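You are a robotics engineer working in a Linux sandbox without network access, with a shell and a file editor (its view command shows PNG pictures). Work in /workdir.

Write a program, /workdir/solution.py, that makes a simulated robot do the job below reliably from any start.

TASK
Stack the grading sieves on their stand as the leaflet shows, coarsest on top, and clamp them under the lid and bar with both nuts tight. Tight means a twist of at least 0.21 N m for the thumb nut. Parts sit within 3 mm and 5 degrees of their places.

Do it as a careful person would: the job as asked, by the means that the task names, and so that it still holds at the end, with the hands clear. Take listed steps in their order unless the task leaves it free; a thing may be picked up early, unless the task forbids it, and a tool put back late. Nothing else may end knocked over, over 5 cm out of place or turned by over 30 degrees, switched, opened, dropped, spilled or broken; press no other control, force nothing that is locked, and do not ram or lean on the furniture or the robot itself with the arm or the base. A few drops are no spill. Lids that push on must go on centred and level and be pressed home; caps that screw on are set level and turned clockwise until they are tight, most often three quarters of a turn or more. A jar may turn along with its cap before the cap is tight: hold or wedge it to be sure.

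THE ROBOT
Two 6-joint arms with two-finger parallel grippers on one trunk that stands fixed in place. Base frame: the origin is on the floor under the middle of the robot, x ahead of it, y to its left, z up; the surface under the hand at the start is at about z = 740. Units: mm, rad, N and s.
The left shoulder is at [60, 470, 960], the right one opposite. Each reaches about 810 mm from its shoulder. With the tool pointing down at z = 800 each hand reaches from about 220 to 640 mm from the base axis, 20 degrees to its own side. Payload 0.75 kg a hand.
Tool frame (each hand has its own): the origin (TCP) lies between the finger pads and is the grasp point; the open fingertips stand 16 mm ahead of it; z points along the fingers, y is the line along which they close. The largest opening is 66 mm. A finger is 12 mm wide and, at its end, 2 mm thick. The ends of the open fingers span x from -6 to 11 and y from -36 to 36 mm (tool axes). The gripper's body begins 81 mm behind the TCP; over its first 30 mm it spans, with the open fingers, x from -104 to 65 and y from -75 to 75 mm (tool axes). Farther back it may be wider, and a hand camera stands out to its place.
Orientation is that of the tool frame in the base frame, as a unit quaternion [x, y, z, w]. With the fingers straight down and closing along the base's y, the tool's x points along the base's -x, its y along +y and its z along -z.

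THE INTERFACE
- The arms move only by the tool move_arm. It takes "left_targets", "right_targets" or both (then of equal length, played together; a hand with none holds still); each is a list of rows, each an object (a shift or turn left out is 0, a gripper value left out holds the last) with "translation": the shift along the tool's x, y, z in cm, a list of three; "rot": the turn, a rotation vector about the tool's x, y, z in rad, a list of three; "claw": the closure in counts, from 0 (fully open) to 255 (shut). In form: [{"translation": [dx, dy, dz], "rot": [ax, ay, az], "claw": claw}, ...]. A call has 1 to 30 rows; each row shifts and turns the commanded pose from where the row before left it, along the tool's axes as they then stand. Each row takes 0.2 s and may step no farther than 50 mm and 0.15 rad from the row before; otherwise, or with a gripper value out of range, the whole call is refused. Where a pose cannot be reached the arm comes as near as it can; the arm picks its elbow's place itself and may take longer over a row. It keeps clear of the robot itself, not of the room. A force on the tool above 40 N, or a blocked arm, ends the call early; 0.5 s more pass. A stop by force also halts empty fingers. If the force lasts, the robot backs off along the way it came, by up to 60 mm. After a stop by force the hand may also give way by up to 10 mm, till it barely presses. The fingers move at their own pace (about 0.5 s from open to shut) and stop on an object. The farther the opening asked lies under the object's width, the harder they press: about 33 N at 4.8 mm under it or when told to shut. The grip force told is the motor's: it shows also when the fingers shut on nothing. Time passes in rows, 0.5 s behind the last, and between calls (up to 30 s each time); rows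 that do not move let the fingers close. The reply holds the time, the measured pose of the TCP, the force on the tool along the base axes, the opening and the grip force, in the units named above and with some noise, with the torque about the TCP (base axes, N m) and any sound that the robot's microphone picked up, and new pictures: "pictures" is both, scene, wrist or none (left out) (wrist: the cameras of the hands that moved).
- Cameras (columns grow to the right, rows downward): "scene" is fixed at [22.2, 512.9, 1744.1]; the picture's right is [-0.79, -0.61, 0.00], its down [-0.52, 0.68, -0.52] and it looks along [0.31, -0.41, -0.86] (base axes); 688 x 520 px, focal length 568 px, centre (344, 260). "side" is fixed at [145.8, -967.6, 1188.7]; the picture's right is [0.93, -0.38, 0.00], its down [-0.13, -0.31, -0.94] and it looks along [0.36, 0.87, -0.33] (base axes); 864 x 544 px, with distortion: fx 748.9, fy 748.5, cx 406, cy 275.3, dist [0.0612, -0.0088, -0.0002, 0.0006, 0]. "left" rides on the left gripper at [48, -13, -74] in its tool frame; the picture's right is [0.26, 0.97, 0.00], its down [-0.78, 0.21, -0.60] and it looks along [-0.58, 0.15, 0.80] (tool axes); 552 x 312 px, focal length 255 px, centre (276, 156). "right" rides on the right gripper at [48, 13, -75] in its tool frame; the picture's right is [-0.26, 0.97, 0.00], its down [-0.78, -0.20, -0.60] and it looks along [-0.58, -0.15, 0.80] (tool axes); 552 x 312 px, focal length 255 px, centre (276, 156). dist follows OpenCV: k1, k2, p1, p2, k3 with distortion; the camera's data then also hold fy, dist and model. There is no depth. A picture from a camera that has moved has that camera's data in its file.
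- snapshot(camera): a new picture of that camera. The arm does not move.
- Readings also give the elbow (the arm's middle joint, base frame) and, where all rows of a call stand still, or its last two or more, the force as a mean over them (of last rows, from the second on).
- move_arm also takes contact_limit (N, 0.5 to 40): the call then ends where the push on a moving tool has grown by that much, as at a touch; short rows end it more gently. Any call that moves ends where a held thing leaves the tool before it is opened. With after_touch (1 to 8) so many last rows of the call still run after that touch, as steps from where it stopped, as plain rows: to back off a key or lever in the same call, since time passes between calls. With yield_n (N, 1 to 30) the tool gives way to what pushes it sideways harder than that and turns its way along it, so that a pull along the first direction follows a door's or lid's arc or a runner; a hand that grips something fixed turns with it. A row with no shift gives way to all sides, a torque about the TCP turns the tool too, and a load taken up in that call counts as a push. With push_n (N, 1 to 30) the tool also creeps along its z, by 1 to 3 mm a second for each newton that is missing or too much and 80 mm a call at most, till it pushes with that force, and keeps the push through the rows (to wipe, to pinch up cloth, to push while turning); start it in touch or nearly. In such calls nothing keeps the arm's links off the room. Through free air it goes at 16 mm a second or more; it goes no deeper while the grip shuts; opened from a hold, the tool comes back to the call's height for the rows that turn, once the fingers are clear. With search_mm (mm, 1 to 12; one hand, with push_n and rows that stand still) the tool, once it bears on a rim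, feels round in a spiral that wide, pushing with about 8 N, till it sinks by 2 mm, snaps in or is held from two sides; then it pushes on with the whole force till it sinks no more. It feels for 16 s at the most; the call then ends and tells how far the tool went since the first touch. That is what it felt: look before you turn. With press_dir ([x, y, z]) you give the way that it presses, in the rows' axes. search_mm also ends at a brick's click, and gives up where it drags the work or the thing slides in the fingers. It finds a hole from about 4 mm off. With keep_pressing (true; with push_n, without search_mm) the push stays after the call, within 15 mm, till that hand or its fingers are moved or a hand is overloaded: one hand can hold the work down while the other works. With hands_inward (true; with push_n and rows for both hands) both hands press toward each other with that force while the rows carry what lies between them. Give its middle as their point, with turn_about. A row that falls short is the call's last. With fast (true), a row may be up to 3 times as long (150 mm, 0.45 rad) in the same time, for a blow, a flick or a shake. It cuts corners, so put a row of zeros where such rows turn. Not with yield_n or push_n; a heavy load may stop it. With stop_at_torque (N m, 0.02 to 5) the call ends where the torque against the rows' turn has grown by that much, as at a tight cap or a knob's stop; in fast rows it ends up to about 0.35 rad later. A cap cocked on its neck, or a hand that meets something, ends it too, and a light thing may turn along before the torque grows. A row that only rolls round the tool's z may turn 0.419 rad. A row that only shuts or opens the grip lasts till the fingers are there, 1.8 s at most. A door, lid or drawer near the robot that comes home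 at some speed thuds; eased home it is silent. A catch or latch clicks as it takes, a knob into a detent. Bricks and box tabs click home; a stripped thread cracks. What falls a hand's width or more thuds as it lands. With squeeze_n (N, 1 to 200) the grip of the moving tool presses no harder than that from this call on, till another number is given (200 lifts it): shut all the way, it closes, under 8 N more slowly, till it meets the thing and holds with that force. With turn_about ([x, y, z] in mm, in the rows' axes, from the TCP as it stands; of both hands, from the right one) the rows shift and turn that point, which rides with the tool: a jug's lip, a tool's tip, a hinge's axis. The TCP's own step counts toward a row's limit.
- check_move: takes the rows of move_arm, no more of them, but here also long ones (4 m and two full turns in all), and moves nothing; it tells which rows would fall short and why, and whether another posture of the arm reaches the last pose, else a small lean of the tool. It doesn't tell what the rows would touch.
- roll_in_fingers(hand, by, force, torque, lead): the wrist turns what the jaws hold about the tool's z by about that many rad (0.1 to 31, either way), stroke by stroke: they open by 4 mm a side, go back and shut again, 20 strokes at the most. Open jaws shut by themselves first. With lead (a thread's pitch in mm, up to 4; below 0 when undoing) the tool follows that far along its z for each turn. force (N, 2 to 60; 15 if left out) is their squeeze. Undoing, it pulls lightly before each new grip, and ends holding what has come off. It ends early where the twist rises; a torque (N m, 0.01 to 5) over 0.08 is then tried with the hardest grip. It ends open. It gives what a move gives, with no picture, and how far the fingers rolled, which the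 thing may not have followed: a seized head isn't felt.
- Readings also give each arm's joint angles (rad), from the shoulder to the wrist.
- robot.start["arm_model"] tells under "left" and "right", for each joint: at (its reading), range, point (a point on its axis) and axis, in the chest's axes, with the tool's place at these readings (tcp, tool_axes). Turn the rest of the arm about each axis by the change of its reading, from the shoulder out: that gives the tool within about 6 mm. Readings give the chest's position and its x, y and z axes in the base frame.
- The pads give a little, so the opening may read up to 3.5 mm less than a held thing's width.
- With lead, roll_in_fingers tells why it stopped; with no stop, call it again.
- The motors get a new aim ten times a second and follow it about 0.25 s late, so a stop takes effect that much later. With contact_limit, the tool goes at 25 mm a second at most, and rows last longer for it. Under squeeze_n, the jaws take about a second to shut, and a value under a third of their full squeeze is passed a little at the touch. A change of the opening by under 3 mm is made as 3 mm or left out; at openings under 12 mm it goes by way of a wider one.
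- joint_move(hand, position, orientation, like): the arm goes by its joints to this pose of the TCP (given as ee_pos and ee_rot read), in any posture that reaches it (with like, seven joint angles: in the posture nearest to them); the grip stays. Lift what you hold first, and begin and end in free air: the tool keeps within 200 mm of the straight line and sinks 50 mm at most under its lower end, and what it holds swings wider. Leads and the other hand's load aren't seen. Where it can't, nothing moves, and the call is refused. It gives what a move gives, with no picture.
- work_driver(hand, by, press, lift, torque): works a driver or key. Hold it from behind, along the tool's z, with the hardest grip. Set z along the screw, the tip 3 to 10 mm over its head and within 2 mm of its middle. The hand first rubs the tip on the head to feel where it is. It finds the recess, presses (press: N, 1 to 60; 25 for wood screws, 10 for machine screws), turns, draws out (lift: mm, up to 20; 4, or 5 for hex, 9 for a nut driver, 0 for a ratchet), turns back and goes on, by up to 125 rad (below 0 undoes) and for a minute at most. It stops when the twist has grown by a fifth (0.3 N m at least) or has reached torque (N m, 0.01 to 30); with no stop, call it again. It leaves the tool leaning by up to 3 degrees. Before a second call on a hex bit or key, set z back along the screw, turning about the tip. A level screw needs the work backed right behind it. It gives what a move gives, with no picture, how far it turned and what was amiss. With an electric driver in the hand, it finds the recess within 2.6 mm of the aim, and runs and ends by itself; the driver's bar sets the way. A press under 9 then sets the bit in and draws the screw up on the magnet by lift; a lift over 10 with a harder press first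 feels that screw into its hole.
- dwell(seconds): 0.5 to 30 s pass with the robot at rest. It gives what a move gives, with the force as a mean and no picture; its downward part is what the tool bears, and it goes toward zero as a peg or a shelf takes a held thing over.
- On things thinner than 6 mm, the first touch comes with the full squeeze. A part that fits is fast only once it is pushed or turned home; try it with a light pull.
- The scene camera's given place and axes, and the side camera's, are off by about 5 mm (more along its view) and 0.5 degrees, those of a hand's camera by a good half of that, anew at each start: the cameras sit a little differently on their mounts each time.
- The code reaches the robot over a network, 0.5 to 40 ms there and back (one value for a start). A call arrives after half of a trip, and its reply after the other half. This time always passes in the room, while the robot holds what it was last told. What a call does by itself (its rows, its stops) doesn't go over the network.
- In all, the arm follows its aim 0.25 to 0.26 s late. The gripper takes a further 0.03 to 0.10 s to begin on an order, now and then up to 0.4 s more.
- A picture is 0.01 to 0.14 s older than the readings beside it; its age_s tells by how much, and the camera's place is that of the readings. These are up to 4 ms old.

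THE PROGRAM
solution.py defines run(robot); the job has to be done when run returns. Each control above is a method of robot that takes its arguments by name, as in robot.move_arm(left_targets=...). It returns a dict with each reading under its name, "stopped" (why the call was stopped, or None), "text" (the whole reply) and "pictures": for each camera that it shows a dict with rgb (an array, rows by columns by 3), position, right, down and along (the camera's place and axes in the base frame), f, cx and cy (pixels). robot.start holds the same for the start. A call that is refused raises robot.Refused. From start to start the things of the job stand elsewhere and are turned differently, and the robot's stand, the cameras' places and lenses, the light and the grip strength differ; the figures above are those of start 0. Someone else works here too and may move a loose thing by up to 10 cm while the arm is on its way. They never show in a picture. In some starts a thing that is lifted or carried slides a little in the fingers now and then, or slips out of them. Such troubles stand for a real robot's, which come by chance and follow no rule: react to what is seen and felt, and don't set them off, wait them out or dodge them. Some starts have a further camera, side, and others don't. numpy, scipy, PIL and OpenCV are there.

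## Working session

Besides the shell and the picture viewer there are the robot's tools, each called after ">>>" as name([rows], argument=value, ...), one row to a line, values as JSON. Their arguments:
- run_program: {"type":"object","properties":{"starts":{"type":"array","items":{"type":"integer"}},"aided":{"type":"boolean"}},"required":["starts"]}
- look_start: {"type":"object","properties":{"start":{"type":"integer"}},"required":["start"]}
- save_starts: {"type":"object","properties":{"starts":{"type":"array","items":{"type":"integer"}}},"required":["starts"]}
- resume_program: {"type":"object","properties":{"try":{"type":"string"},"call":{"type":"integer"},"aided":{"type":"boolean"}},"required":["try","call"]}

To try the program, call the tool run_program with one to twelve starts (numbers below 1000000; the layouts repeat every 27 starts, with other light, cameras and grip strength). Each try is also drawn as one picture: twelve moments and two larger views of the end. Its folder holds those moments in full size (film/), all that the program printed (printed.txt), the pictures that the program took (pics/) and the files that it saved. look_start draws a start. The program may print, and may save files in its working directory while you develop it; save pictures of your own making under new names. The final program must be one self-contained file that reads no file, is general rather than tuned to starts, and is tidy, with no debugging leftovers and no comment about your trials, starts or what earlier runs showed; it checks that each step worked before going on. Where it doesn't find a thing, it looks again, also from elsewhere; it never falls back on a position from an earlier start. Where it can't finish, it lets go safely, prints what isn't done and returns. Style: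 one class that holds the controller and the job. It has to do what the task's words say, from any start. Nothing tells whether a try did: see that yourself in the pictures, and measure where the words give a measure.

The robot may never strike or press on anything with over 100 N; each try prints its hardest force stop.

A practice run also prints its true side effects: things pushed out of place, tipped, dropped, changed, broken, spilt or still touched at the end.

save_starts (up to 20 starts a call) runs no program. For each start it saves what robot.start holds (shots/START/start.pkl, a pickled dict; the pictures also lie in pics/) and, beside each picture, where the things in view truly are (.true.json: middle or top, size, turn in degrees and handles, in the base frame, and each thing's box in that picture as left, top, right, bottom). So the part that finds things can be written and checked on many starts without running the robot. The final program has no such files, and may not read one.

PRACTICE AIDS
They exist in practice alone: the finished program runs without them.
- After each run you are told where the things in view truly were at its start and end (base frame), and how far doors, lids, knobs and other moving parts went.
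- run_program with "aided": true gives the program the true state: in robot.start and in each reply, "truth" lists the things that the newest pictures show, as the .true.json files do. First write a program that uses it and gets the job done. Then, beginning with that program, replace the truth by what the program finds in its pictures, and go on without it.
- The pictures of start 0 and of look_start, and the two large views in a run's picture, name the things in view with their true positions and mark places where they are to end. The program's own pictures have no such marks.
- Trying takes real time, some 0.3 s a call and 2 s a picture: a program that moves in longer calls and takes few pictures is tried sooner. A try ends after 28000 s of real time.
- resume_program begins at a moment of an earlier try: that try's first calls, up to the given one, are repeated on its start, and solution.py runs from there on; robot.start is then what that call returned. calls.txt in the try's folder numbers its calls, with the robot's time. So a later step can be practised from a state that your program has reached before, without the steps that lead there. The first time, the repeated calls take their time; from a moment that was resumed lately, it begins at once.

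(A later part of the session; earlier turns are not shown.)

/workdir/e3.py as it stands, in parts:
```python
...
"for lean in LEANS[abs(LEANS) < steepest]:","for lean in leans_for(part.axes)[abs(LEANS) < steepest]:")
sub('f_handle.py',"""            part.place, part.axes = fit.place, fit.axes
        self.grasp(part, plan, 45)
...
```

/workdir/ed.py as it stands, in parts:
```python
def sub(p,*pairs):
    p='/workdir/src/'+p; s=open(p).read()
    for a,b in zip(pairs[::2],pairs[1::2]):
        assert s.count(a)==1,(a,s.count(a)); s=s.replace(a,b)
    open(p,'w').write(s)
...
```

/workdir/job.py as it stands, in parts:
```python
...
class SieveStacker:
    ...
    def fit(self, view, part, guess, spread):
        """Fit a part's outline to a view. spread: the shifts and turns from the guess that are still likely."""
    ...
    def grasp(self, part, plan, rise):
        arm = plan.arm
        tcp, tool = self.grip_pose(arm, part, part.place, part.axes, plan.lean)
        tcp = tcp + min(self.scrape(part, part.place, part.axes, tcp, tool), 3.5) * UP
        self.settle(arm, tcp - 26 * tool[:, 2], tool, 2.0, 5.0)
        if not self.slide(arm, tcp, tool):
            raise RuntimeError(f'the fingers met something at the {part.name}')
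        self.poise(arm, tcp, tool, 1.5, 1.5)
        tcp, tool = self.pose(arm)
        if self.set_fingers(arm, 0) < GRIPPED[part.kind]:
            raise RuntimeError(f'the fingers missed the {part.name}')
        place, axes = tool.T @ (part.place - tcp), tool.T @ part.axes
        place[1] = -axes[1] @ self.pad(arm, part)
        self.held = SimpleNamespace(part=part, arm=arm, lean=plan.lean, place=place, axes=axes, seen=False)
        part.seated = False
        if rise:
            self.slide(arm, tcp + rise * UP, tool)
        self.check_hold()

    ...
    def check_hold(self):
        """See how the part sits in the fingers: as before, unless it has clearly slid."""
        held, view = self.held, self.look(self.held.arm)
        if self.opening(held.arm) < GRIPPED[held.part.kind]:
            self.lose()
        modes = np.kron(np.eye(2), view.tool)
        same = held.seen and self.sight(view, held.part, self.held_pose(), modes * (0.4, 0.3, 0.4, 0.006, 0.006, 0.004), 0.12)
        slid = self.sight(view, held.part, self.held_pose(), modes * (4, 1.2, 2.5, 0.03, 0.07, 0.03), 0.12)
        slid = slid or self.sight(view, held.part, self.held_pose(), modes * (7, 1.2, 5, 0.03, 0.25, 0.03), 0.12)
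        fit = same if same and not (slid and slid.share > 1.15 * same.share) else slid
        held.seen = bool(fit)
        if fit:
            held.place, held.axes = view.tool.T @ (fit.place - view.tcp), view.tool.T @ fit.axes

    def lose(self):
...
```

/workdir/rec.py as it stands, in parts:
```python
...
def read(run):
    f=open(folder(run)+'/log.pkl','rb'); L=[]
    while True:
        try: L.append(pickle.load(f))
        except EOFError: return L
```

```bash
cd /workdir; export OMP_NUM_THREADS=1; python - <<'E'
import glob,re,numpy as np
rows=[]
for f in sorted(glob.glob('runs/03[0124]_*/trace.txt')):
    T=open(f).read().split('\n'); last=None
    for k,l in enumerate(T):
        if ' grasp ' in l: last=None
        if re.search(r'^\s*\d+\s+\S+\s+held ',l):
            n=l.split()[0]; S=[x for x in T[max(k-3,0):k] if x.split()[0]==n and re.search(r'sight \w+ nut',x)]
            if not S: continue
            ok=[x for x in S if 'NONE' not in x]
            if not ok: continue
            sh=[float(re.search(r' s(\d\.\d+)',x)[1]) for x in ok]
            s=sh[0] if len(sh)==2 and sh[1]<=1.15*sh[0] else sh[-1]
            if last: rows.append((round(s/last,2),s,last,f.split('/')[1],n))
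            last=s
for r in sorted(rows)[:14]: print(r)
print(len(rows))
E
sed -n '/slip_on \w* nut/,+45p' runs/031_start142/trace.txt | sed -n 1,200p | awk '$1>=788 && $1<=830' | cut -c1-160 | head -70
```

```text
(0.47, 0.28, 0.59, '034_start194', '672')
(0.64, 0.41, 0.64, '030_start133', '497')
(0.66, 0.4, 0.61, '031_start141', '621')
(0.67, 0.35, 0.52, '031_start150', '655')
(0.67, 0.4, 0.6, '031_start142', '789')
(0.69, 0.36, 0.52, '031_start154', '499')
(0.69, 0.4, 0.58, '031_start150', '663')
(0.69, 0.41, 0.59, '034_start194', '736')
(0.69, 0.45, 0.65, '032_start169', '671')
(0.72, 0.48, 0.67, '034_start194', '663')
(0.74, 0.49, 0.66, '031_start148', '578')
(0.74, 0.5, 0.68, '031_start138', '510')
(0.76, 0.44, 0.58, '030_start39', '697')
(0.76, 0.44, 0.58, '032_start169', '226')
473
 788 1306.6   slip_on second nut
 789 1307.3     sight second nut [419.8 107.6 973.8] d[-0.1 -0.2  0.1] t0.3 y-136.1 m0.57 s0.40 err[-6.2 -1.5  0.8] T1/104.0
 789 1307.3     sight second nut [419.8 107.6 973.5] d[-0.1 -0.1 -0.2] t0.8 y-136.1 m0.65 s0.44 err[-6.3 -1.5  0.5] T1/104.0
 789 1307.3    held [-1.7  0.6 23.1] [-1.2 -6.5 -0.2] w 29.9
 792 1309.7    settle True 3 miss [-0.1  0.2 -0.5] [-0.2  0.1  0.1] F [ 6.8 -7.7  0.8]
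 794 1311.8     sight second nut [420.2 107.8 969.9] d[-0. -0.  0.] t0.9 y-136.0 m0.58 s0.41 err[-5.9 -2.1  0.9] T1/104.0
 794 1311.8     sight second nut [420.5 108.  969.7] d[ 0.2  0.1 -0.2] t1.7 y-136.0 m0.67 s0.45 err[-5.8 -2.1  0.7] T1/104.0
 794 1311.8    held [-1.8  0.6 23.1] [-1.2 -6.5 -0.2] w 29.9
 794 1311.8    misfit second nut 0.8 [-0.1  0.1  0. ] [-0.4 -0.6  0.6]
 796 1329.6    feel 2.5 [2.6 2.5 7.5] F [-3.7  3.6 -1.6]
 797 1330.3     sight second nut [424.1 110.5 966.6] d[ 0.3 -0.4  0.2] t3.4 y-134.8 m0.50 s0.34 err[-4.3 -1.2 -0.4] T21/106.0
 797 1330.3     sight second nut [422.9 109.3 966.9] d[-0.8 -1.5  0.5] t5.4 y-135.0 m0.59 s0.40 err[-4.8 -2.  -0.2] T21/106.0
 797 1330.3    held [-3.4  1.  22.5] [ -0.1 -11.2  -0.1] w 29.9
 797 1330.3    misfit second nut 10.0 [0.3 0.9 0. ] [2.4 0.9 8.6]
 800 1334.1    settle True 1 miss [-0.8 -0.1  0.7] [-0.5 -0.3 -0.1] F [  9.7 -10.8   2.2]
 802 1336.2     sight second nut [420.  110.  968.1] d[-0.1  0.  -0.1] t0.7 y-135.8 m0.49 s0.33 err[-5.1 -2.   0.1] T16/105.0
 802 1336.2     sight second nut [419.2 109.6 968.6] d[-0.9 -0.3  0.5] t5.3 y-135.9 m0.69 s0.45 err[-5.4 -1.8  0.6] T16/105.0
 802 1336.2    held [-4.1  0.7 21.8] [ -0.4 -16.6  -0.1] w 29.9
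 802 1336.2    misfit second nut 0.7 [0.5 0.7 0. ] [-1.4  1.2 -0.7]
 803 1336.2     STOPPED stopped in row 2 (left hand): it sank and bears again, or is held from two sides; the commanded pose is now the measured one
 804 1348.1    feel 2.5 [-5.6  6.8  4.4] F [ 1.6 -1.8  0.1]
 805 1348.8     sight second nut [415.  115.2 962.8] d[ 0.1 -0.   0.1] t5.3 y-135.7 m0.50 s0.33 err[-5.8 -2.1  0.7] T15/105.0
 805 1348.8     sight second nut [414.6 115.1 963.6] d[-0.4 -0.   1. ] t8.4 y-135.9 m0.69 s0.45 err[-5.9 -1.8  1.6] T15/105.0
 805 1348.8    held [-4.2  0.5 20.8] [ -0.6 -20.   -0.2] w 29.9
 805 1348.8    misfit second nut 7.5 [0.4 0.9 0. ] [-6.   6.7  5.4]
 808 1352.6    settle True 1 miss [-0.6  0.2 -1.3] [0.  0.3 0.1] F [-7.2  8.4 -1.6]
 810 1355.0     sight second nut [422.9 106.1 968.4] d[-0.2 -0.1 -0. ] t1.2 y-136.2 m0.59 s0.39 err[-5.2 -1.8  0.4] T7/104.0
 810 1355.0     sight second nut [422.8 106.2 967.9] d[-0.3  0.  -0.6] t0.9 y-136.2 m0.77 s0.50 err[-5.3 -1.8 -0.1] T7/104.0
 810 1355.0    held [-4.6  0.3 21.3] [  0.2 -19.4  -0. ] w 29.9
 810 1355.0    misfit second nut -1.2 [-0.1 -0.   0. ] [ 2.3 -2.1 -1.4]
 812 1372.7    feel 2.5 [ 0.2 -4.4  9.8] F [-3.8  4.7 -1.5]
 813 1373.4     sight second nut [420.7 103.9 968.1] d[-0.  -0.1 -0.1] t0.9 y-135.9 m0.54 s0.36 err[-6.3 -2.2  1.1] T8/104.0
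 813 1373.4     sight second nut [420.7 104.1 967.9] d[-0.   0.1 -0.2] t1.6 y-135.9 m0.75 s0.48 err[-6.3 -2.1  0.9] T8/104.0
 813 1373.4    held [-4.6  0.2 21.5] [  0.8 -19.    0.1] w 29.9
 813 1373.4    misfit second nut 10.1 [ 0.  -0.3  0. ] [ 0.2 -4.3  9.6]
 815 1376.2    !! slip_on RuntimeError('the second nut does not go over the stud')
 815 1376.2  recover 
 816 1377.7   settle True 0 miss [0.9 1.3 2.3] [ 0.2 -0.4  0.3] F [-9.7 13.9 -6.8]
 816 1377.7   set_aside 
 816 1377.7    set_down [468. 544. 748.]
 817 1384.1     travel left [468.7 542.2 819.4] miss [1.9 1.4 0.3]
 818 1384.9      sight second nut [466.7 542.5 797.5] d[-0.2 -0.2 -0.1] t0.3 y0.2 m0.54 s0.39 err[-6.3 -0.5  1.5] T9/-120.0
 818 1384.9      sight second nut [467.7 542.5 797.2] d[ 0.8 -0.3 -0.3] t4.5 y0.2 m0.67 s0.47 err[-5.9 -0.5  1.2] T9/-120.0
 818 1384.9     held [-5.5 -0.1 21.5] [  1.3 -23.3   0.1] w 29.9
 819 1386.5     settle True 0 miss [ 1.3 -1.5 -0.6] [-0.3 -0.  -0.1] F [-11.2  -1.4   1.6]
 820 1387.7     let_go 
```

```bash
cd /workdir; export OMP_NUM_THREADS=1; python - <<'E'
from ed import *
sub('f_handle.py',"place=place, axes=axes, seen=False)","place=place, axes=axes, seen=False, share=0)")
sub('f_handle.py','''        """See how the part sits in the fingers: as before, unless it has clearly slid."""''',
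'''        """See how the part sits in the fingers: as before, unless it has clearly slid. A twisted nut fits much worse."""''')
sub('f_handle.py','''        held.seen = bool(fit)
        if fit:
            held.place, held.axes = view.tool.T @ (fit.place - view.tcp), view.tool.T @ fit.axes
''','''        held.seen = bool(fit) and (held.part.kind != 'nut' or fit.share > 0.55 * held.share)
        if held.seen:
            held.place, held.axes, held.share = view.tool.T @ (fit.place - view.tcp), view.tool.T @ fit.axes, fit.share
''')
E
grep -n "self.held = \|\.seen" src/*.py; python build.py; python /tmp/lint.py; diff solution_033.py job.py; timeout 200 python fake.py 5 2>&1 | tail -5
```

```text
src/c_motion.py:14:        self.held = None            # the part in a hand and its pose in that tool's frame
src/f_handle.py:87:        self.held = SimpleNamespace(part=part, arm=arm, lean=plan.lean, place=place, axes=axes, seen=False, share=0)
src/f_handle.py:103:        same = held.seen and self.sight(view, held.part, self.held_pose(), modes * (0.4, 0.3, 0.4, 0.006, 0.006, 0.004), 0.12)
src/f_handle.py:107:        held.seen = bool(fit) and (held.part.kind != 'nut' or fit.share > 0.55 * held.share)
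src/f_handle.py:108:        if held.seen:
src/f_handle.py:112:        part, part.place, self.held = self.held.part, self.held_pose().place, None
src/f_handle.py:137:        part.place, part.axes, self.held = pose.place, pose.axes, None
src/h_job.py:157:        if not self.held.seen:
src/h_job.py:193:            if not self.held.seen:
src/h_job.py:204:            if self.held.seen and self.sits(part, pose, slack):
unused arg aim_view self
unused local plan_view share
unused local plan_view share
unused arg pinch_pose self
unused arg misfit self
names ['_']
attrs []
defs ['__init__']
classes ['SieveStacker'] lines 1997 longest 138
['def footprint(part):', '            others = [footprint(other) for other in self.things() if other is not part]', '        known = prism_gap(cells, [footprint(part) for part in self.things()]).min(-1) < 25', '            self.room.taken |= prism_gap(cells, footprint(bar))[..., 0] < 10', '        return self.stand.place is not None and prism_gap(place, footprint(self.stand))[0] < 0', '        prisms = [footprint(part) for part in self.things() if not any(part is other for other in but)]', "            print('Setback:', trouble)", "        print('Not done: ' + '; '.join(undone) if undone else 'The sieves are stacked and clamped.')"]
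297c297
<         return [('grey or dark', stud((x, 0), eye)) for x in (POST, -POST)]
---
>         return [('grey or dark or light', stud((x, 0), eye)) for x in (POST, -POST)]
1264c1264
<         tcp = tcp + self.scrape(part, part.place, part.axes, tcp, tool) * UP
---
>         tcp = tcp + min(self.scrape(part, part.place, part.axes, tcp, tool), 3.5) * UP
1274c1274
<         self.held = SimpleNamespace(part=part, arm=arm, lean=plan.lean, place=place, axes=axes, seen=False)
---
>         self.held = SimpleNamespace(part=part, arm=arm, lean=plan.lean, place=place, axes=axes, seen=False, share=0)
1285c1285
<         """See how the part sits in the fingers: as before, unless it has clearly slid."""
---
>         """See how the part sits in the fingers: as before, unless it has clearly slid. A twisted nut fits much worse."""
1294,1296c1294,1296
<         held.seen = bool(fit)
<         if fit:
<             held.place, held.axes = view.tool.T @ (fit.place - view.tcp), view.tool.T @ fit.axes
---
>         held.seen = bool(fit) and (held.part.kind != 'nut' or fit.share > 0.55 * held.share)
>         if held.seen:
>             held.place, held.axes, held.share = view.tool.T @ (fit.place - view.tcp), view.tool.T @ fit.axes, fit.share
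1670a1671,1680
>     def stud_postures(self, arm):
>         """Joint angles from which the camera sees both studs: right behind the nearer post, then a little to either side."""
>         middle = self.stand.place
>         behind = unit(min(self.posts(), key=lambda post: apart(post, arm.shoulder)) - middle)
>         for place in middle + 90 * turn(2, [0, 0.25, -0.25]) @ behind:
>             place += max(apart(place, arm.shoulder) - 525, 0) * unit((arm.shoulder - place) * [1, 1, 0])
>             joints = inverse(arm, place + (STUD + 48) * UP, pointing(heading(middle - place), 10 * DEG))
>             if joints is not None:
>                 yield joints
> 
1672,1682c1682,1694
<         """Measure the top of the stack and both studs in one view, from behind the nearer post."""
<         stand, studs = self.stand, self.new_part('studs', 'studs')
<         place = stand.place + 90 * unit(min(self.posts(), key=lambda post: apart(post, arm.shoulder)) - stand.place)
<         place += max(apart(place, arm.shoulder) - 525, 0) * unit((arm.shoulder - place) * [1, 1, 0])
<         self.go(arm, place + (STUD + 48) * UP, pointing(heading(stand.place - place), 10 * DEG))
<         view = self.look(arm)
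<         self.see_top(view, top)
<         guesses = [SimpleNamespace(place=stand.place + along * stand.axes[:, 0], axes=turn(2, yaw) @ stand.axes)
<                    for along in (-2, 2) for yaw in (-0.035, 0, 0.035)]
<         fit = self.best_sight([view], studs, guesses, (3, 3, 1, 0.002, 0.002, 0.025), 0.55)
<         if fit is None:
---
>         """Measure the top of the stack and both studs in one view; in further ones if the studs show badly."""
>         stand, studs, seen = self.stand, self.new_part('studs', 'studs'), []
>         for joints in self.stud_postures(arm):
>             self.travel(arm, joints)
>             view = self.look(arm)
>             self.see_top(view, top)
>             guesses = [SimpleNamespace(place=stand.place + along * stand.axes[:, 0], axes=turn(2, yaw) @ stand.axes)
>                        for along in (-2, 2) for yaw in (-0.035, 0, 0.035)]
>             if fit := self.best_sight([view], studs, guesses, (3, 3, 1, 0.002, 0.002, 0.025), 0.6):
>                 seen.append((fit.share, fit.place - top.place, heading(fit.axes[:, 0])))
>                 if fit.share > 0.76:
>                     break
>         if not seen:
1685c1697,1698
<         stand.place, stand.axes = np.r_[fit.place[:2], stand.place[2]], turn(2, heading(fit.axes[:, 0]))
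---
>         _, offset, yaw = max(seen, key=lambda measure: measure[0])
>         stand.place, stand.axes = np.r_[(top.place + offset)[:2], stand.place[2]], turn(2, yaw)
5 ok red:l0/0>414,196 pan:r0/0>486,-170 sec:l0/1>342,4 sec:r0/0>504,-260 pulll pullr STAND[396  11]/84(525) gre:l-30/2 fir:l-10/4 | 1696s cpu33
```

```bash
cd /workdir; cp -r src src_035; cp job.py solution_035.py; cp job.py solution.py; python -m py_compile solution.py && echo ok
```

```text
ok
```

>>> run_program(starts=[243,245,247,249,250,252,254,256,258,259,261,263])

```text
start 243: the program ran to its end; ended at 1322 s after 793 calls; force stops 0; side effects: none; picture: runs/035_start243/film.png
truly, at the start (base frame, mm): sieve stand middle [564.0, 32.0, 854.0], turned -87.0 degrees; catch pan middle [457.0, -235.0, 762.0], turned -88.0 degrees; grading sieve middle [368.0, 417.0, 762.0], turned -130.0 degrees; grading sieve middle [461.0, -371.0, 762.0], turned -88.0 degrees; grading sieve middle [648.0, 412.0, 762.0], turned 162.0 degrees; grading sieve middle [403.0, -69.0, 754.0], turned -35.0 degrees; grading sieve middle [468.0, 258.0, 762.0], turned -89.0 degrees; grading sieve middle [603.0, 260.0, 762.0], turned -89.0 degrees; sieve lid middle [646.0, -412.0, 760.0], turned 40.0 degrees; clamp bar middle [359.0, -306.0, 760.0], turned -88.0 degrees; thumb nut middle [443.0, 108.0, 748.0], turned -97.0 degrees; thumb nut middle [428.0, 38.0, 748.0], turned -37.0 degrees; parts board middle [494.0, -302.0, 747.0], turned -88.0 degrees; parts board middle [502.0, 326.0, 744.0], turned -89.0 degrees
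truly, at the end (base frame, mm): sieve stand middle [405.0, -9.0, 854.0], turned -73.0 degrees; catch pan middle [405.0, -9.0, 774.0], turned 32.0 degrees; grading sieve middle [405.0, -9.0, 796.0], turned 145.0 degrees; grading sieve middle [405.0, -9.0, 818.0], turned 32.0 degrees; grading sieve middle [405.0, -9.0, 840.0], turned -176.0 degrees; grading sieve middle [404.0, -9.0, 862.0], turned 8.0 degrees; grading sieve middle [404.0, -8.0, 884.0], turned -176.0 degrees; grading sieve middle [404.0, -8.0, 906.0], turned -79.0 degrees; sieve lid middle [405.0, -8.0, 927.0], turned 146.0 degrees; clamp bar middle [404.0, -10.0, 946.0], turned -73.0 degrees; thumb nut middle [384.0, 60.0, 959.0], turned -107.0 degrees; thumb nut middle [425.0, -78.0, 959.0], turned 80.0 degrees; parts board middle [494.0, -302.0, 747.0], turned -88.0 degrees; parts board middle [502.0, 326.0, 744.0], turned -89.0 degrees
Setback: the yellow was not at its place
The sieves are stacked and clamped.

start 245: the program ran to its end; ended at 1171 s after 700 calls; force stops 0; side effects: none; picture: runs/035_start245/film.png
truly, at the start (base frame, mm): sieve stand middle [516.0, 18.0, 854.0], turned -90.0 degrees; catch pan middle [351.0, -121.0, 760.0], turned 118.0 degrees; grading sieve middle [403.0, 436.0, 762.0], turned 84.0 degrees; grading sieve middle [426.0, -365.0, 762.0], turned -89.0 degrees; grading sieve middle [630.0, 417.0, 761.0], turned -162.0 degrees; grading sieve middle [506.0, -177.0, 762.0], turned 136.0 degrees; grading sieve middle [345.0, 228.0, 762.0], turned -77.0 degrees; grading sieve middle [570.0, 189.0, 762.0], turned 80.0 degrees; sieve lid middle [592.0, -413.0, 760.0], turned 96.0 degrees; clamp bar middle [325.0, -298.0, 760.0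], turned -89.0 degrees; thumb nut middle [374.0, 58.0, 748.0], turned -97.0 degrees; thumb nut middle [357.0, 7.0, 748.0], turned -91.0 degrees; parts board middle [460.0, -296.0, 747.0], turned -89.0 degrees; parts board middle [458.0, 309.0, 744.0], turned -88.0 degrees; leaflet middle [753.0, 2.0, 873.0], turned -93.0 degrees
truly, at the end (base frame, mm): sieve stand middle [386.0, 30.0, 854.0], turned -116.0 degrees; catch pan middle [386.0, 30.0, 774.0], turned -171.0 degrees; grading sieve middle [387.0, 30.0, 796.0], turned -39.0 degrees; grading sieve middle [386.0, 31.0, 818.0], turned -24.0 degrees; grading sieve middle [386.0, 30.0, 840.0], turned 164.0 degrees; grading sieve middle [386.0, 30.0, 862.0], turned -159.0 degrees; grading sieve middle [386.0, 30.0, 884.0], turned 164.0 degrees; grading sieve middle [386.0, 29.0, 906.0], turned 66.0 degrees; sieve lid middle [386.0, 29.0, 927.0], turned 160.0 degrees; clamp bar middle [385.0, 29.0, 946.0], turned -116.0 degrees; thumb nut middle [417.0, 94.0, 959.0], turned 116.0 degrees; thumb nut middle [355.0, -35.0, 959.0], turned -85.0 degrees; parts board middle [460.0, -296.0, 747.0], turned -89.0 degrees; parts board middle [458.0, 309.0, 744.0], turned -88.0 degrees
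The sieves are stacked and clamped.

start 247: the program ran to its end; ended at 1126 s after 682 calls; force stops 0; side effects: none; picture: runs/035_start247/film.png
truly, at the start (base frame, mm): sieve stand middle [481.0, 27.0, 854.0], turned -8.0 degrees; catch pan middle [415.0, -189.0, 762.0], turned -93.0 degrees; grading sieve middle [318.0, 531.0, 762.0], turned 26.0 degrees; grading sieve middle [423.0, -342.0, 762.0], turned -19.0 degrees; grading sieve middle [597.0, 385.0, 762.0], turned 94.0 degrees; grading sieve middle [550.0, -195.0, 762.0], turned -93.0 degrees; grading sieve middle [408.0, 317.0, 762.0], turned -91.0 degrees; grading sieve middle [538.0, 246.0, 762.0], turned -17.0 degrees; sieve lid middle [639.0, -334.0, 757.0], turned 57.0 degrees; clamp bar middle [312.0, -252.0, 760.0], turned -93.0 degrees; thumb nut middle [297.0, 310.0, 756.0], turned -42.0 degrees; thumb nut middle [315.0, 86.0, 748.0], turned -64.0 degrees; parts board middle [444.0, 384.0, 744.0], turned -91.0 degrees; leaflet middle [745.0, 77.0, 873.0], turned -90.0 degrees; parts board middle [446.0, -258.0, 747.0], turned -93.0 degrees
truly, at the end (base frame, mm): sieve stand middle [351.0, 17.0, 854.0], turned -89.0 degrees; catch pan middle [351.0, 17.0, 774.0], turned 13.0 degrees; grading sieve middle [352.0, 17.0, 796.0], turned -75.0 degrees; grading sieve middle [352.0, 17.0, 818.0], turned 86.0 degrees; grading sieve middle [352.0, 17.0, 840.0], turned -4.0 degrees; grading sieve middle [353.0, 17.0, 862.0], turned -29.0 degrees; grading sieve middle [352.0, 17.0, 884.0], turned 171.0 degrees; grading sieve middle [352.0, 17.0, 906.0], turned -140.0 degrees; sieve lid middle [352.0, 17.0, 927.0], turned 149.0 degrees; clamp bar middle [350.0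, 16.0, 946.0], turned -89.0 degrees; thumb nut middle [350.0, 89.0, 959.0], turned -149.0 degrees; thumb nut middle [352.0, -55.0, 959.0], turned -136.0 degrees; parts board middle [444.0, 384.0, 744.0], turned -91.0 degrees; parts board middle [446.0, -258.0, 747.0], turned -93.0 degrees
The sieves are stacked and clamped.

start 249: the program ran to its end; ended at 1175 s after 699 calls; force stops 0; side effects: none; picture: runs/035_start249/film.png
truly, at the start (base frame, mm): sieve stand middle [544.0, 45.0, 854.0], turned -89.0 degrees; catch pan middle [338.0, 64.0, 754.0], turned -115.0 degrees; grading sieve middle [403.0, 482.0, 762.0], turned -26.0 degrees; grading sieve middle [415.0, -337.0, 762.0], turned -88.0 degrees; grading sieve middle [606.0, 491.0, 762.0], turned 46.0 degrees; grading sieve middle [546.0, -197.0, 762.0], turned -88.0 degrees; grading sieve middle [325.0, 330.0, 762.0], turned 16.0 degrees; grading sieve middle [554.0, 287.0, 762.0], turned -97.0 degrees; sieve lid middle [583.0, -353.0, 760.0], turned -143.0 degrees; clamp bar middle [313.0, -273.0, 760.0], turned -88.0 degrees; thumb nut middle [277.0, 182.0, 748.0], turned 13.0 degrees; thumb nut middle [440.0, -28.0, 748.0], turned 46.0 degrees; parts board middle [448.0, -268.0, 747.0], turned -88.0 degrees; parts board middle [460.0, 330.0, 744.0], turned -87.0 degrees
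truly, at the end (base frame, mm): sieve stand middle [359.0, 44.0, 854.0], turned -121.0 degrees; catch pan middle [359.0, 44.0, 774.0], turned 67.0 degrees; grading sieve middle [359.0, 44.0, 796.0], turned -158.0 degrees; grading sieve middle [358.0, 44.0, 818.0], turned -30.0 degrees; grading sieve middle [358.0, 44.0, 840.0], turned -85.0 degrees; grading sieve middle [357.0, 45.0, 862.0], turned -16.0 degrees; grading sieve middle [357.0, 45.0, 884.0], turned -113.0 degrees; grading sieve middle [358.0, 45.0, 906.0], turned 104.0 degrees; sieve lid middle [359.0, 45.0, 927.0], turned -85.0 degrees; clamp bar middle [358.0, 44.0, 946.0], turned -121.0 degrees; thumb nut middle [396.0, 106.0, 959.0], turned -167.0 degrees; thumb nut middle [321.0, -17.0, 959.0], turned 30.0 degrees; parts board middle [460.0, 330.0, 744.0], turned -87.0 degrees; parts board middle [448.0, -268.0, 747.0], turned -88.0 degrees
The sieves are stacked and clamped.

start 250: the program ran to its end; ended at 1395 s after 743 calls; force stops 0; side effects: none; picture: runs/035_start250/film.png
truly, at the start (base frame, mm): sieve stand middle [647.0, 114.0, 854.0], turned -98.0 degrees; catch pan middle [446.0, -10.0, 760.0], turned -109.0 degrees; grading sieve middle [451.0, 580.0, 761.0], turned -156.0 degrees; grading sieve middle [541.0, -294.0, 762.0], turned -128.0 degrees; grading sieve middle [595.0, 528.0, 762.0], turned -15.0 degrees; grading sieve middle [663.0, -121.0, 762.0], turned -92.0 degrees; grading sieve middle [429.0, 251.0, 760.0], turned 95.0 degrees; grading sieve middle [638.0, 357.0, 762.0], turned -53.0 degrees; sieve lid middle [736.0, -293.0, 759.0], turned 27.0 degrees; clamp bar middle [426.0, -181.0, 760.0], turned -92.0 degrees; thumb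 nut middle [392.0, 159.0, 748.0], turned -4.0 degrees; thumb nut middle [525.0, 117.0, 748.0], turned 109.0 degrees; parts board middle [561.0, -185.0, 747.0], turned -92.0 degrees
truly, at the end (base frame, mm): sieve stand middle [466.0, 140.0, 854.0], turned -137.0 degrees; catch pan middle [466.0, 140.0, 774.0], turned -106.0 degrees; grading sieve middle [465.0, 140.0, 796.0], turned 29.0 degrees; grading sieve middle [510.0, -265.0, 762.0], turned 155.0 degrees; grading sieve middle [595.0, 528.0, 762.0], turned -15.0 degrees; grading sieve middle [663.0, -121.0, 762.0], turned -92.0 degrees; grading sieve middle [420.0, 310.0, 762.0], turned 97.0 degrees; grading sieve middle [638.0, 357.0, 762.0], turned -53.0 degrees; sieve lid middle [434.0, 461.0, 760.0], turned 15.0 degrees; clamp bar middle [488.0, -81.0, 753.0], turned 150.0 degrees; thumb nut middle [525.0, 636.0, 748.0], turned 10.0 degrees; thumb nut middle [386.0, 226.0, 748.0], turned 106.0 degrees; parts board middle [549.0, 427.0, 744.0], turned -86.0 degrees
Setback: the bar slipped out of the fingers
Setback: no arm can bring the blue to its place
Setback: no arm can bring the blue to its place
Setback: no arm can bring the blue to its place
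Setback: no arm can bring the blue to its place
Setback: no arm can bring the blue to its place
Not done: the blue is not in place; the green is not in place; the yellow is not in place; the orange is not in place; the red is not in place; the lid is not in place; the bar is not in place; the first nut is not in place; the second nut is not in place; the first nut is not tight; the second nut is not tight

start 252: the program ran to its end; ended at 1158 s after 720 calls; force stops 0; side effects: none; picture: runs/035_start252/film.png
truly, at the start (base frame, mm): sieve stand middle [518.0, 236.0, 854.0], turned 67.0 degrees; catch pan middle [424.0, 8.0, 762.0], turned -93.0 degrees; grading sieve middle [322.0, 594.0, 762.0], turned 77.0 degrees; grading sieve middle [428.0, -162.0, 762.0], turned 28.0 degrees; grading sieve middle [594.0, 719.0, 761.0], turned 62.0 degrees; grading sieve middle [559.0, 1.0, 762.0], turned -93.0 degrees; grading sieve middle [328.0, 258.0, 754.0], turned -135.0 degrees; grading sieve middle [563.0, 492.0, 762.0], turned -90.0 degrees; sieve lid middle [633.0, -172.0, 758.0], turned 179.0 degrees; clamp bar middle [321.0, -55.0, 760.0], turned -93.0 degrees; thumb nut middle [460.0, 459.0, 756.0], turned -119.0 degrees; thumb nut middle [331.0, 484.0, 756.0], turned -90.0 degrees; parts board middle [455.0, -62.0, 747.0], turned -93.0 degrees; leaflet middle [754.0, 198.0, 873.0], turned -92.0 degrees; parts board middle [463.0, 559.0, 744.0], turned -90.0 degrees
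truly, at the end (base frame, mm): sieve stand middle [518.0, 236.0, 854.0], turned 67.0 degrees; catch pan middle [518.0, 236.0, 774.0], turned -55.0 degrees; grading sieve middle [519.0, 237.0, 796.0], turned -33.0 degrees; grading sieve middle [519.0, 236.0, 818.0], turned -154.0 degrees; grading sieve middle [519.0, 236.0, 840.0], turned 14.0 degrees; grading sieve middle [519.0, 236.0, 862.0], turned -76.0 degrees; grading sieve middle [519.0, 236.0, 884.0], turned 57.0 degrees; grading sieve middle [519.0, 237.0, 906.0], turned 153.0 degrees; sieve lid middle [519.0, 237.0, 927.0], turned -129.0 degrees; clamp bar middle [517.0, 236.0, 946.0], turned -113.0 degrees; thumb nut middle [489.0, 170.0, 959.0], turned -128.0 degrees; thumb nut middle [546.0, 302.0, 959.0], turned 17.0 degrees; parts board middle [463.0, 559.0, 744.0], turned -90.0 degrees
The sieves are stacked and clamped.

start 254: the program ran to its end; ended at 1290 s after 776 calls; force stops 0; side effects: none; picture: runs/035_start254/film.png
truly, at the start (base frame, mm): sieve stand middle [557.0, 110.0, 854.0], turned -79.0 degrees; catch pan middle [464.0, -131.0, 762.0], turned -86.0 degrees; grading sieve middle [472.0, 498.0, 762.0], turned -87.0 degrees; grading sieve middle [491.0, -340.0, 762.0], turned -175.0 degrees; grading sieve middle [649.0, 532.0, 762.0], turned 84.0 degrees; grading sieve middle [395.0, 112.0, 754.0], turned 73.0 degrees; grading sieve middle [479.0, 362.0, 762.0], turned -87.0 degrees; grading sieve middle [613.0, 369.0, 762.0], turned -87.0 degrees; sieve lid middle [637.0, -290.0, 760.0], turned 159.0 degrees; clamp bar middle [369.0, -205.0, 760.0], turned -86.0 degrees; thumb nut middle [379.0, 530.0, 756.0], turned -45.0 degrees; thumb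 nut middle [384.0, 467.0, 756.0], turned -13.0 degrees; parts board middle [504.0, -197.0, 747.0], turned -86.0 degrees
truly, at the end (base frame, mm): sieve stand middle [421.0, 163.0, 854.0], turned 175.0 degrees; catch pan middle [421.0, 163.0, 774.0], turned -180.0 degrees; grading sieve middle [421.0, 163.0, 796.0], turned -145.0 degrees; grading sieve middle [421.0, 163.0, 818.0], turned 71.0 degrees; grading sieve middle [421.0, 163.0, 840.0], turned 176.0 degrees; grading sieve middle [420.0, 164.0, 862.0], turned -165.0 degrees; grading sieve middle [420.0, 164.0, 884.0], turned 142.0 degrees; grading sieve middle [420.0, 164.0, 906.0], turned -97.0 degrees; sieve lid middle [421.0, 163.0, 927.0], turned 128.0 degrees; clamp bar middle [420.0, 164.0, 946.0], turned 175.0 degrees; thumb nut middle [349.0, 169.0, 959.0], turned -67.0 degrees; thumb nut middle [492.0, 157.0, 959.0], turned 179.0 degrees; parts board middle [510.0, 432.0, 744.0], turned -87.0 degrees; parts board middle [504.0, -197.0, 747.0], turned -86.0 degrees
The sieves are stacked and clamped.

start 256: the program ran to its end; ended at 1155 s after 660 calls; force stops 0; side effects: none; picture: runs/035_start256/film.png
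truly, at the start (base frame, mm): sieve stand middle [482.0, 40.0, 854.0], turned -90.0 degrees; catch pan middle [424.0, -204.0, 762.0], turned -94.0 degrees; grading sieve middle [357.0, 465.0, 762.0], turned 100.0 degrees; grading sieve middle [414.0, -340.0, 762.0], turned -94.0 degrees; grading sieve middle [598.0, 459.0, 762.0], turned -152.0 degrees; grading sieve middle [567.0, -158.0, 762.0], turned 145.0 degrees; grading sieve middle [339.0, 94.0, 754.0], turned 98.0 degrees; grading sieve middle [552.0, 260.0, 762.0], turned -94.0 degrees; sieve lid middle [565.0, -319.0, 760.0], turned 49.0 degrees; clamp bar middle [319.0, -264.0, 760.0], turned -94.0 degrees; thumb nut middle [302.0, 331.0, 756.0], turned 147.0 degrees; thumb nut middle [344.0, -67.0, 748.0], turned -85.0 degrees; parts board middle [454.0, -275.0, 747.0], turned -94.0 degrees; parts board middle [456.0, 334.0, 744.0], turned -94.0 degrees; leaflet middle [751.0, 6.0, 873.0], turned -89.0 degrees
truly, at the end (base frame, mm): sieve stand middle [382.0, 36.0, 854.0], turned -120.0 degrees; catch pan middle [383.0, 36.0, 774.0], turned -37.0 degrees; grading sieve middle [383.0, 36.0, 796.0], turned -26.0 degrees; grading sieve middle [383.0, 37.0, 818.0], turned 38.0 degrees; grading sieve middle [383.0, 37.0, 840.0], turned 75.0 degrees; grading sieve middle [383.0, 37.0, 862.0], turned 171.0 degrees; grading sieve middle [383.0, 36.0, 884.0], turned -88.0 degrees; grading sieve middle [382.0, 36.0, 906.0], turned -120.0 degrees; sieve lid middle [382.0, 36.0, 927.0], turned 109.0 degrees; clamp bar middle [381.0, 36.0, 946.0], turned -119.0 degrees; thumb nut middle [418.0, 99.0, 959.0], turned 75.0 degrees; thumb nut middle [347.0, -26.0, 959.0], turned -131.0 degrees; parts board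 middle [456.0, 334.0, 744.0], turned -94.0 degrees; parts board middle [454.0, -275.0, 747.0], turned -94.0 degrees
The sieves are stacked and clamped.

start 258: the program ran to its end; ended at 1306 s after 783 calls; force stops 0; side effects: none; picture: runs/035_start258/film.png
truly, at the start (base frame, mm): sieve stand middle [510.0, 100.0, 854.0], turned -21.0 degrees; catch pan middle [406.0, -100.0, 762.0], turned -90.0 degrees; grading sieve middle [425.0, 535.0, 762.0], turned -89.0 degrees; grading sieve middle [431.0, -288.0, 762.0], turned -93.0 degrees; grading sieve middle [590.0, 609.0, 761.0], turned -40.0 degrees; grading sieve middle [541.0, -99.0, 762.0], turned -90.0 degrees; grading sieve middle [410.0, 299.0, 762.0], turned -96.0 degrees; grading sieve middle [616.0, 432.0, 762.0], turned 93.0 degrees; sieve lid middle [572.0, -301.0, 760.0], turned 2.0 degrees; clamp bar middle [307.0, -168.0, 760.0], turned -90.0 degrees; thumb nut middle [298.0, 533.0, 756.0], turned -44.0 degrees; thumb nut middle [348.0, 202.0, 748.0], turned 18.0 degrees; parts board middle [442.0, -167.0, 747.0], turned -90.0 degrees; parts board middle [464.0, 444.0, 744.0], turned -89.0 degrees; leaflet middle [754.0, 118.0, 873.0], turned -92.0 degrees
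truly, at the end (base frame, mm): sieve stand middle [357.0, 101.0, 854.0], turned 0.0 degrees; catch pan middle [357.0, 101.0, 774.0], turned 44.0 degrees; grading sieve middle [358.0, 101.0, 796.0], turned -149.0 degrees; grading sieve middle [358.0, 102.0, 818.0], turned 83.0 degrees; grading sieve middle [358.0, 102.0, 840.0], turned -58.0 degrees; grading sieve middle [358.0, 103.0, 862.0], turned 20.0 degrees; grading sieve middle [358.0, 103.0, 884.0], turned 120.0 degrees; grading sieve middle [358.0, 102.0, 906.0], turned 54.0 degrees; sieve lid middle [358.0, 102.0, 927.0], turned 7.0 degrees; clamp bar middle [358.0, 102.0, 946.0], turned 180.0 degrees; thumb nut middle [285.0, 102.0, 959.0], turned -179.0 degrees; thumb nut middle [429.0, 101.0, 959.0], turned 29.0 degrees; parts board middle [470.0, 442.0, 744.0], turned -88.0 degrees; parts board middle [442.0, -167.0, 747.0], turned -90.0 degrees
Setback: the first nut lies otherwise than it seemed
The sieves are stacked and clamped.

start 259: the program ran to its end; ended at 1260 s after 790 calls; force stops 0; side effects: none; picture: runs/035_start259/film.png
truly, at the start (base frame, mm): sieve stand middle [527.0, 204.0, 854.0], turned -115.0 degrees; catch pan middle [349.0, 181.0, 754.0], turned 12.0 degrees; grading sieve middle [411.0, 661.0, 762.0], turned 88.0 degrees; grading sieve middle [416.0, -266.0, 762.0], turned 36.0 degrees; grading sieve middle [569.0, 644.0, 762.0], turned 7.0 degrees; grading sieve middle [565.0, -50.0, 762.0], turned -93.0 degrees; grading sieve middle [428.0, 390.0, 762.0], turned 81.0 degrees; grading sieve middle [564.0, 425.0, 762.0], turned 94.0 degrees; sieve lid middle [580.0, -204.0, 760.0], turned -11.0 degrees; clamp bar middle [327.0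, -107.0, 760.0], turned -93.0 degrees; thumb nut middle [381.0, 274.0, 748.0], turned -11.0 degrees; thumb nut middle [303.0, 631.0, 756.0], turned -73.0 degrees; parts board middle [462.0, -113.0, 747.0], turned -93.0 degrees; parts board middle [466.0, 518.0, 744.0], turned -90.0 degrees; leaflet middle [754.0, 233.0, 873.0], turned -91.0 degrees
truly, at the end (base frame, mm): sieve stand middle [453.0, 178.0, 854.0], turned -139.0 degrees; catch pan middle [453.0, 178.0, 774.0], turned -136.0 degrees; grading sieve middle [453.0, 178.0, 796.0], turned -58.0 degrees; grading sieve middle [453.0, 179.0, 818.0], turned 95.0 degrees; grading sieve middle [453.0, 179.0, 840.0], turned -124.0 degrees; grading sieve middle [452.0, 179.0, 862.0], turned -127.0 degrees; grading sieve middle [452.0, 179.0, 884.0], turned -47.0 degrees; grading sieve middle [453.0, 179.0, 906.0], turned -37.0 degrees; sieve lid middle [453.0, 179.0, 927.0], turned 137.0 degrees; clamp bar middle [452.0, 177.0, 946.0], turned 41.0 degrees; thumb nut middle [507.0, 225.0, 959.0], turned 0.0 degrees; thumb nut middle [399.0, 131.0, 959.0], turned 146.0 degrees; parts board middle [466.0, 518.0, 744.0], turned -90.0 degrees
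The sieves are stacked and clamped.

start 261: the program ran to its end; ended at 1288 s after 747 calls; force stops 0; side effects: none; picture: runs/035_start261/film.png
truly, at the start (base frame, mm): sieve stand middle [544.0, 173.0, 854.0], turned 3.0 degrees; catch pan middle [370.0, 66.0, 754.0], turned -101.0 degrees; grading sieve middle [469.0, 564.0, 762.0], turned -88.0 degrees; grading sieve middle [453.0, -295.0, 762.0], turned 26.0 degrees; grading sieve middle [618.0, 666.0, 761.0], turned -148.0 degrees; grading sieve middle [603.0, -60.0, 762.0], turned 71.0 degrees; grading sieve middle [380.0, 425.0, 762.0], turned 59.0 degrees; grading sieve middle [608.0, 432.0, 762.0], turned -88.0 degrees; sieve lid middle [602.0, -272.0, 760.0], turned -63.0 degrees; clamp bar middle [362.0, -153.0, 760.0], turned -91.0 degrees; thumb nut middle [366.0, 262.0, 748.0], turned 88.0 degrees; thumb nut middle [389.0, 202.0, 748.0], turned -10.0 degrees; parts board middle [497.0, -154.0, 747.0], turned -91.0 degrees
truly, at the end (base frame, mm): sieve stand middle [429.0, 231.0, 854.0], turned -25.0 degrees; catch pan middle [429.0, 231.0, 774.0], turned -131.0 degrees; grading sieve middle [429.0, 231.0, 796.0], turned -123.0 degrees; grading sieve middle [429.0, 232.0, 818.0], turned 140.0 degrees; grading sieve middle [429.0, 232.0, 840.0], turned -108.0 degrees; grading sieve middle [429.0, 232.0, 862.0], turned -14.0 degrees; grading sieve middle [429.0, 232.0, 884.0], turned 42.0 degrees; grading sieve middle [429.0, 232.0, 906.0], turned -112.0 degrees; sieve lid middle [429.0, 232.0, 927.0], turned 137.0 degrees; clamp bar middle [428.0, 233.0, 946.0], turned -25.0 degrees; thumb nut middle [494.0, 201.0, 959.0], turned 31.0 degrees; thumb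 nut middle [363.0, 261.0, 959.0], turned 84.0 degrees; parts board middle [506.0, 497.0, 744.0], turned -88.0 degrees; parts board middle [497.0, -154.0, 747.0], turned -91.0 degrees
Setback: the fingers missed the blue
Setback: the blue was not at its place
The sieves are stacked and clamped.

start 263: the program ran to its end; ended at 1131 s after 679 calls; force stops 0; side effects: none; picture: runs/035_start263/film.png
truly, at the start (base frame, mm): sieve stand middle [519.0, -6.0, 854.0], turned -80.0 degrees; catch pan middle [412.0, -231.0, 762.0], turned -88.0 degrees; grading sieve middle [301.0, 409.0, 762.0], turned 62.0 degrees; grading sieve middle [352.0, -30.0, 754.0], turned 34.0 degrees; grading sieve middle [555.0, 434.0, 762.0], turned -81.0 degrees; grading sieve middle [547.0, -226.0, 762.0], turned -88.0 degrees; grading sieve middle [403.0, 272.0, 762.0], turned -90.0 degrees; grading sieve middle [538.0, 271.0, 762.0], turned -90.0 degrees; sieve lid middle [504.0, -413.0, 760.0], turned -90.0 degrees; clamp bar middle [314.0, -302.0, 760.0], turned -88.0 degrees; thumb nut middle [397.0, 98.0, 748.0], turned -85.0 degrees; thumb nut middle [454.0, 406.0, 756.0], turned 100.0 degrees; parts board middle [449.0, -297.0, 747.0], turned -88.0 degrees; parts board middle [438.0, 340.0, 744.0], turned -90.0 degrees
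truly, at the end (base frame, mm): sieve stand middle [376.0, -14.0, 854.0], turned -75.0 degrees; catch pan middle [376.0, -14.0, 774.0], turned -16.0 degrees; grading sieve middle [376.0, -14.0, 796.0], turned -22.0 degrees; grading sieve middle [377.0, -14.0, 818.0], turned 126.0 degrees; grading sieve middle [376.0, -13.0, 840.0], turned -163.0 degrees; grading sieve middle [376.0, -13.0, 862.0], turned -6.0 degrees; grading sieve middle [376.0, -13.0, 884.0], turned -179.0 degrees; grading sieve middle [377.0, -14.0, 906.0], turned 152.0 degrees; sieve lid middle [377.0, -14.0, 927.0], turned 17.0 degrees; clamp bar middle [376.0, -15.0, 946.0], turned -75.0 degrees; thumb nut middle [394.0, -84.0, 959.0], turned -70.0 degrees; thumb nut middle [357.0, 55.0, 959.0], turned 4.0 degrees; parts board middle [438.0, 340.0, 744.0], turned -90.0 degrees; parts board middle [449.0, -297.0, 747.0], turned -88.0 degrees
Setback: the pan was not at its place
The sieves are stacked and clamped.
```

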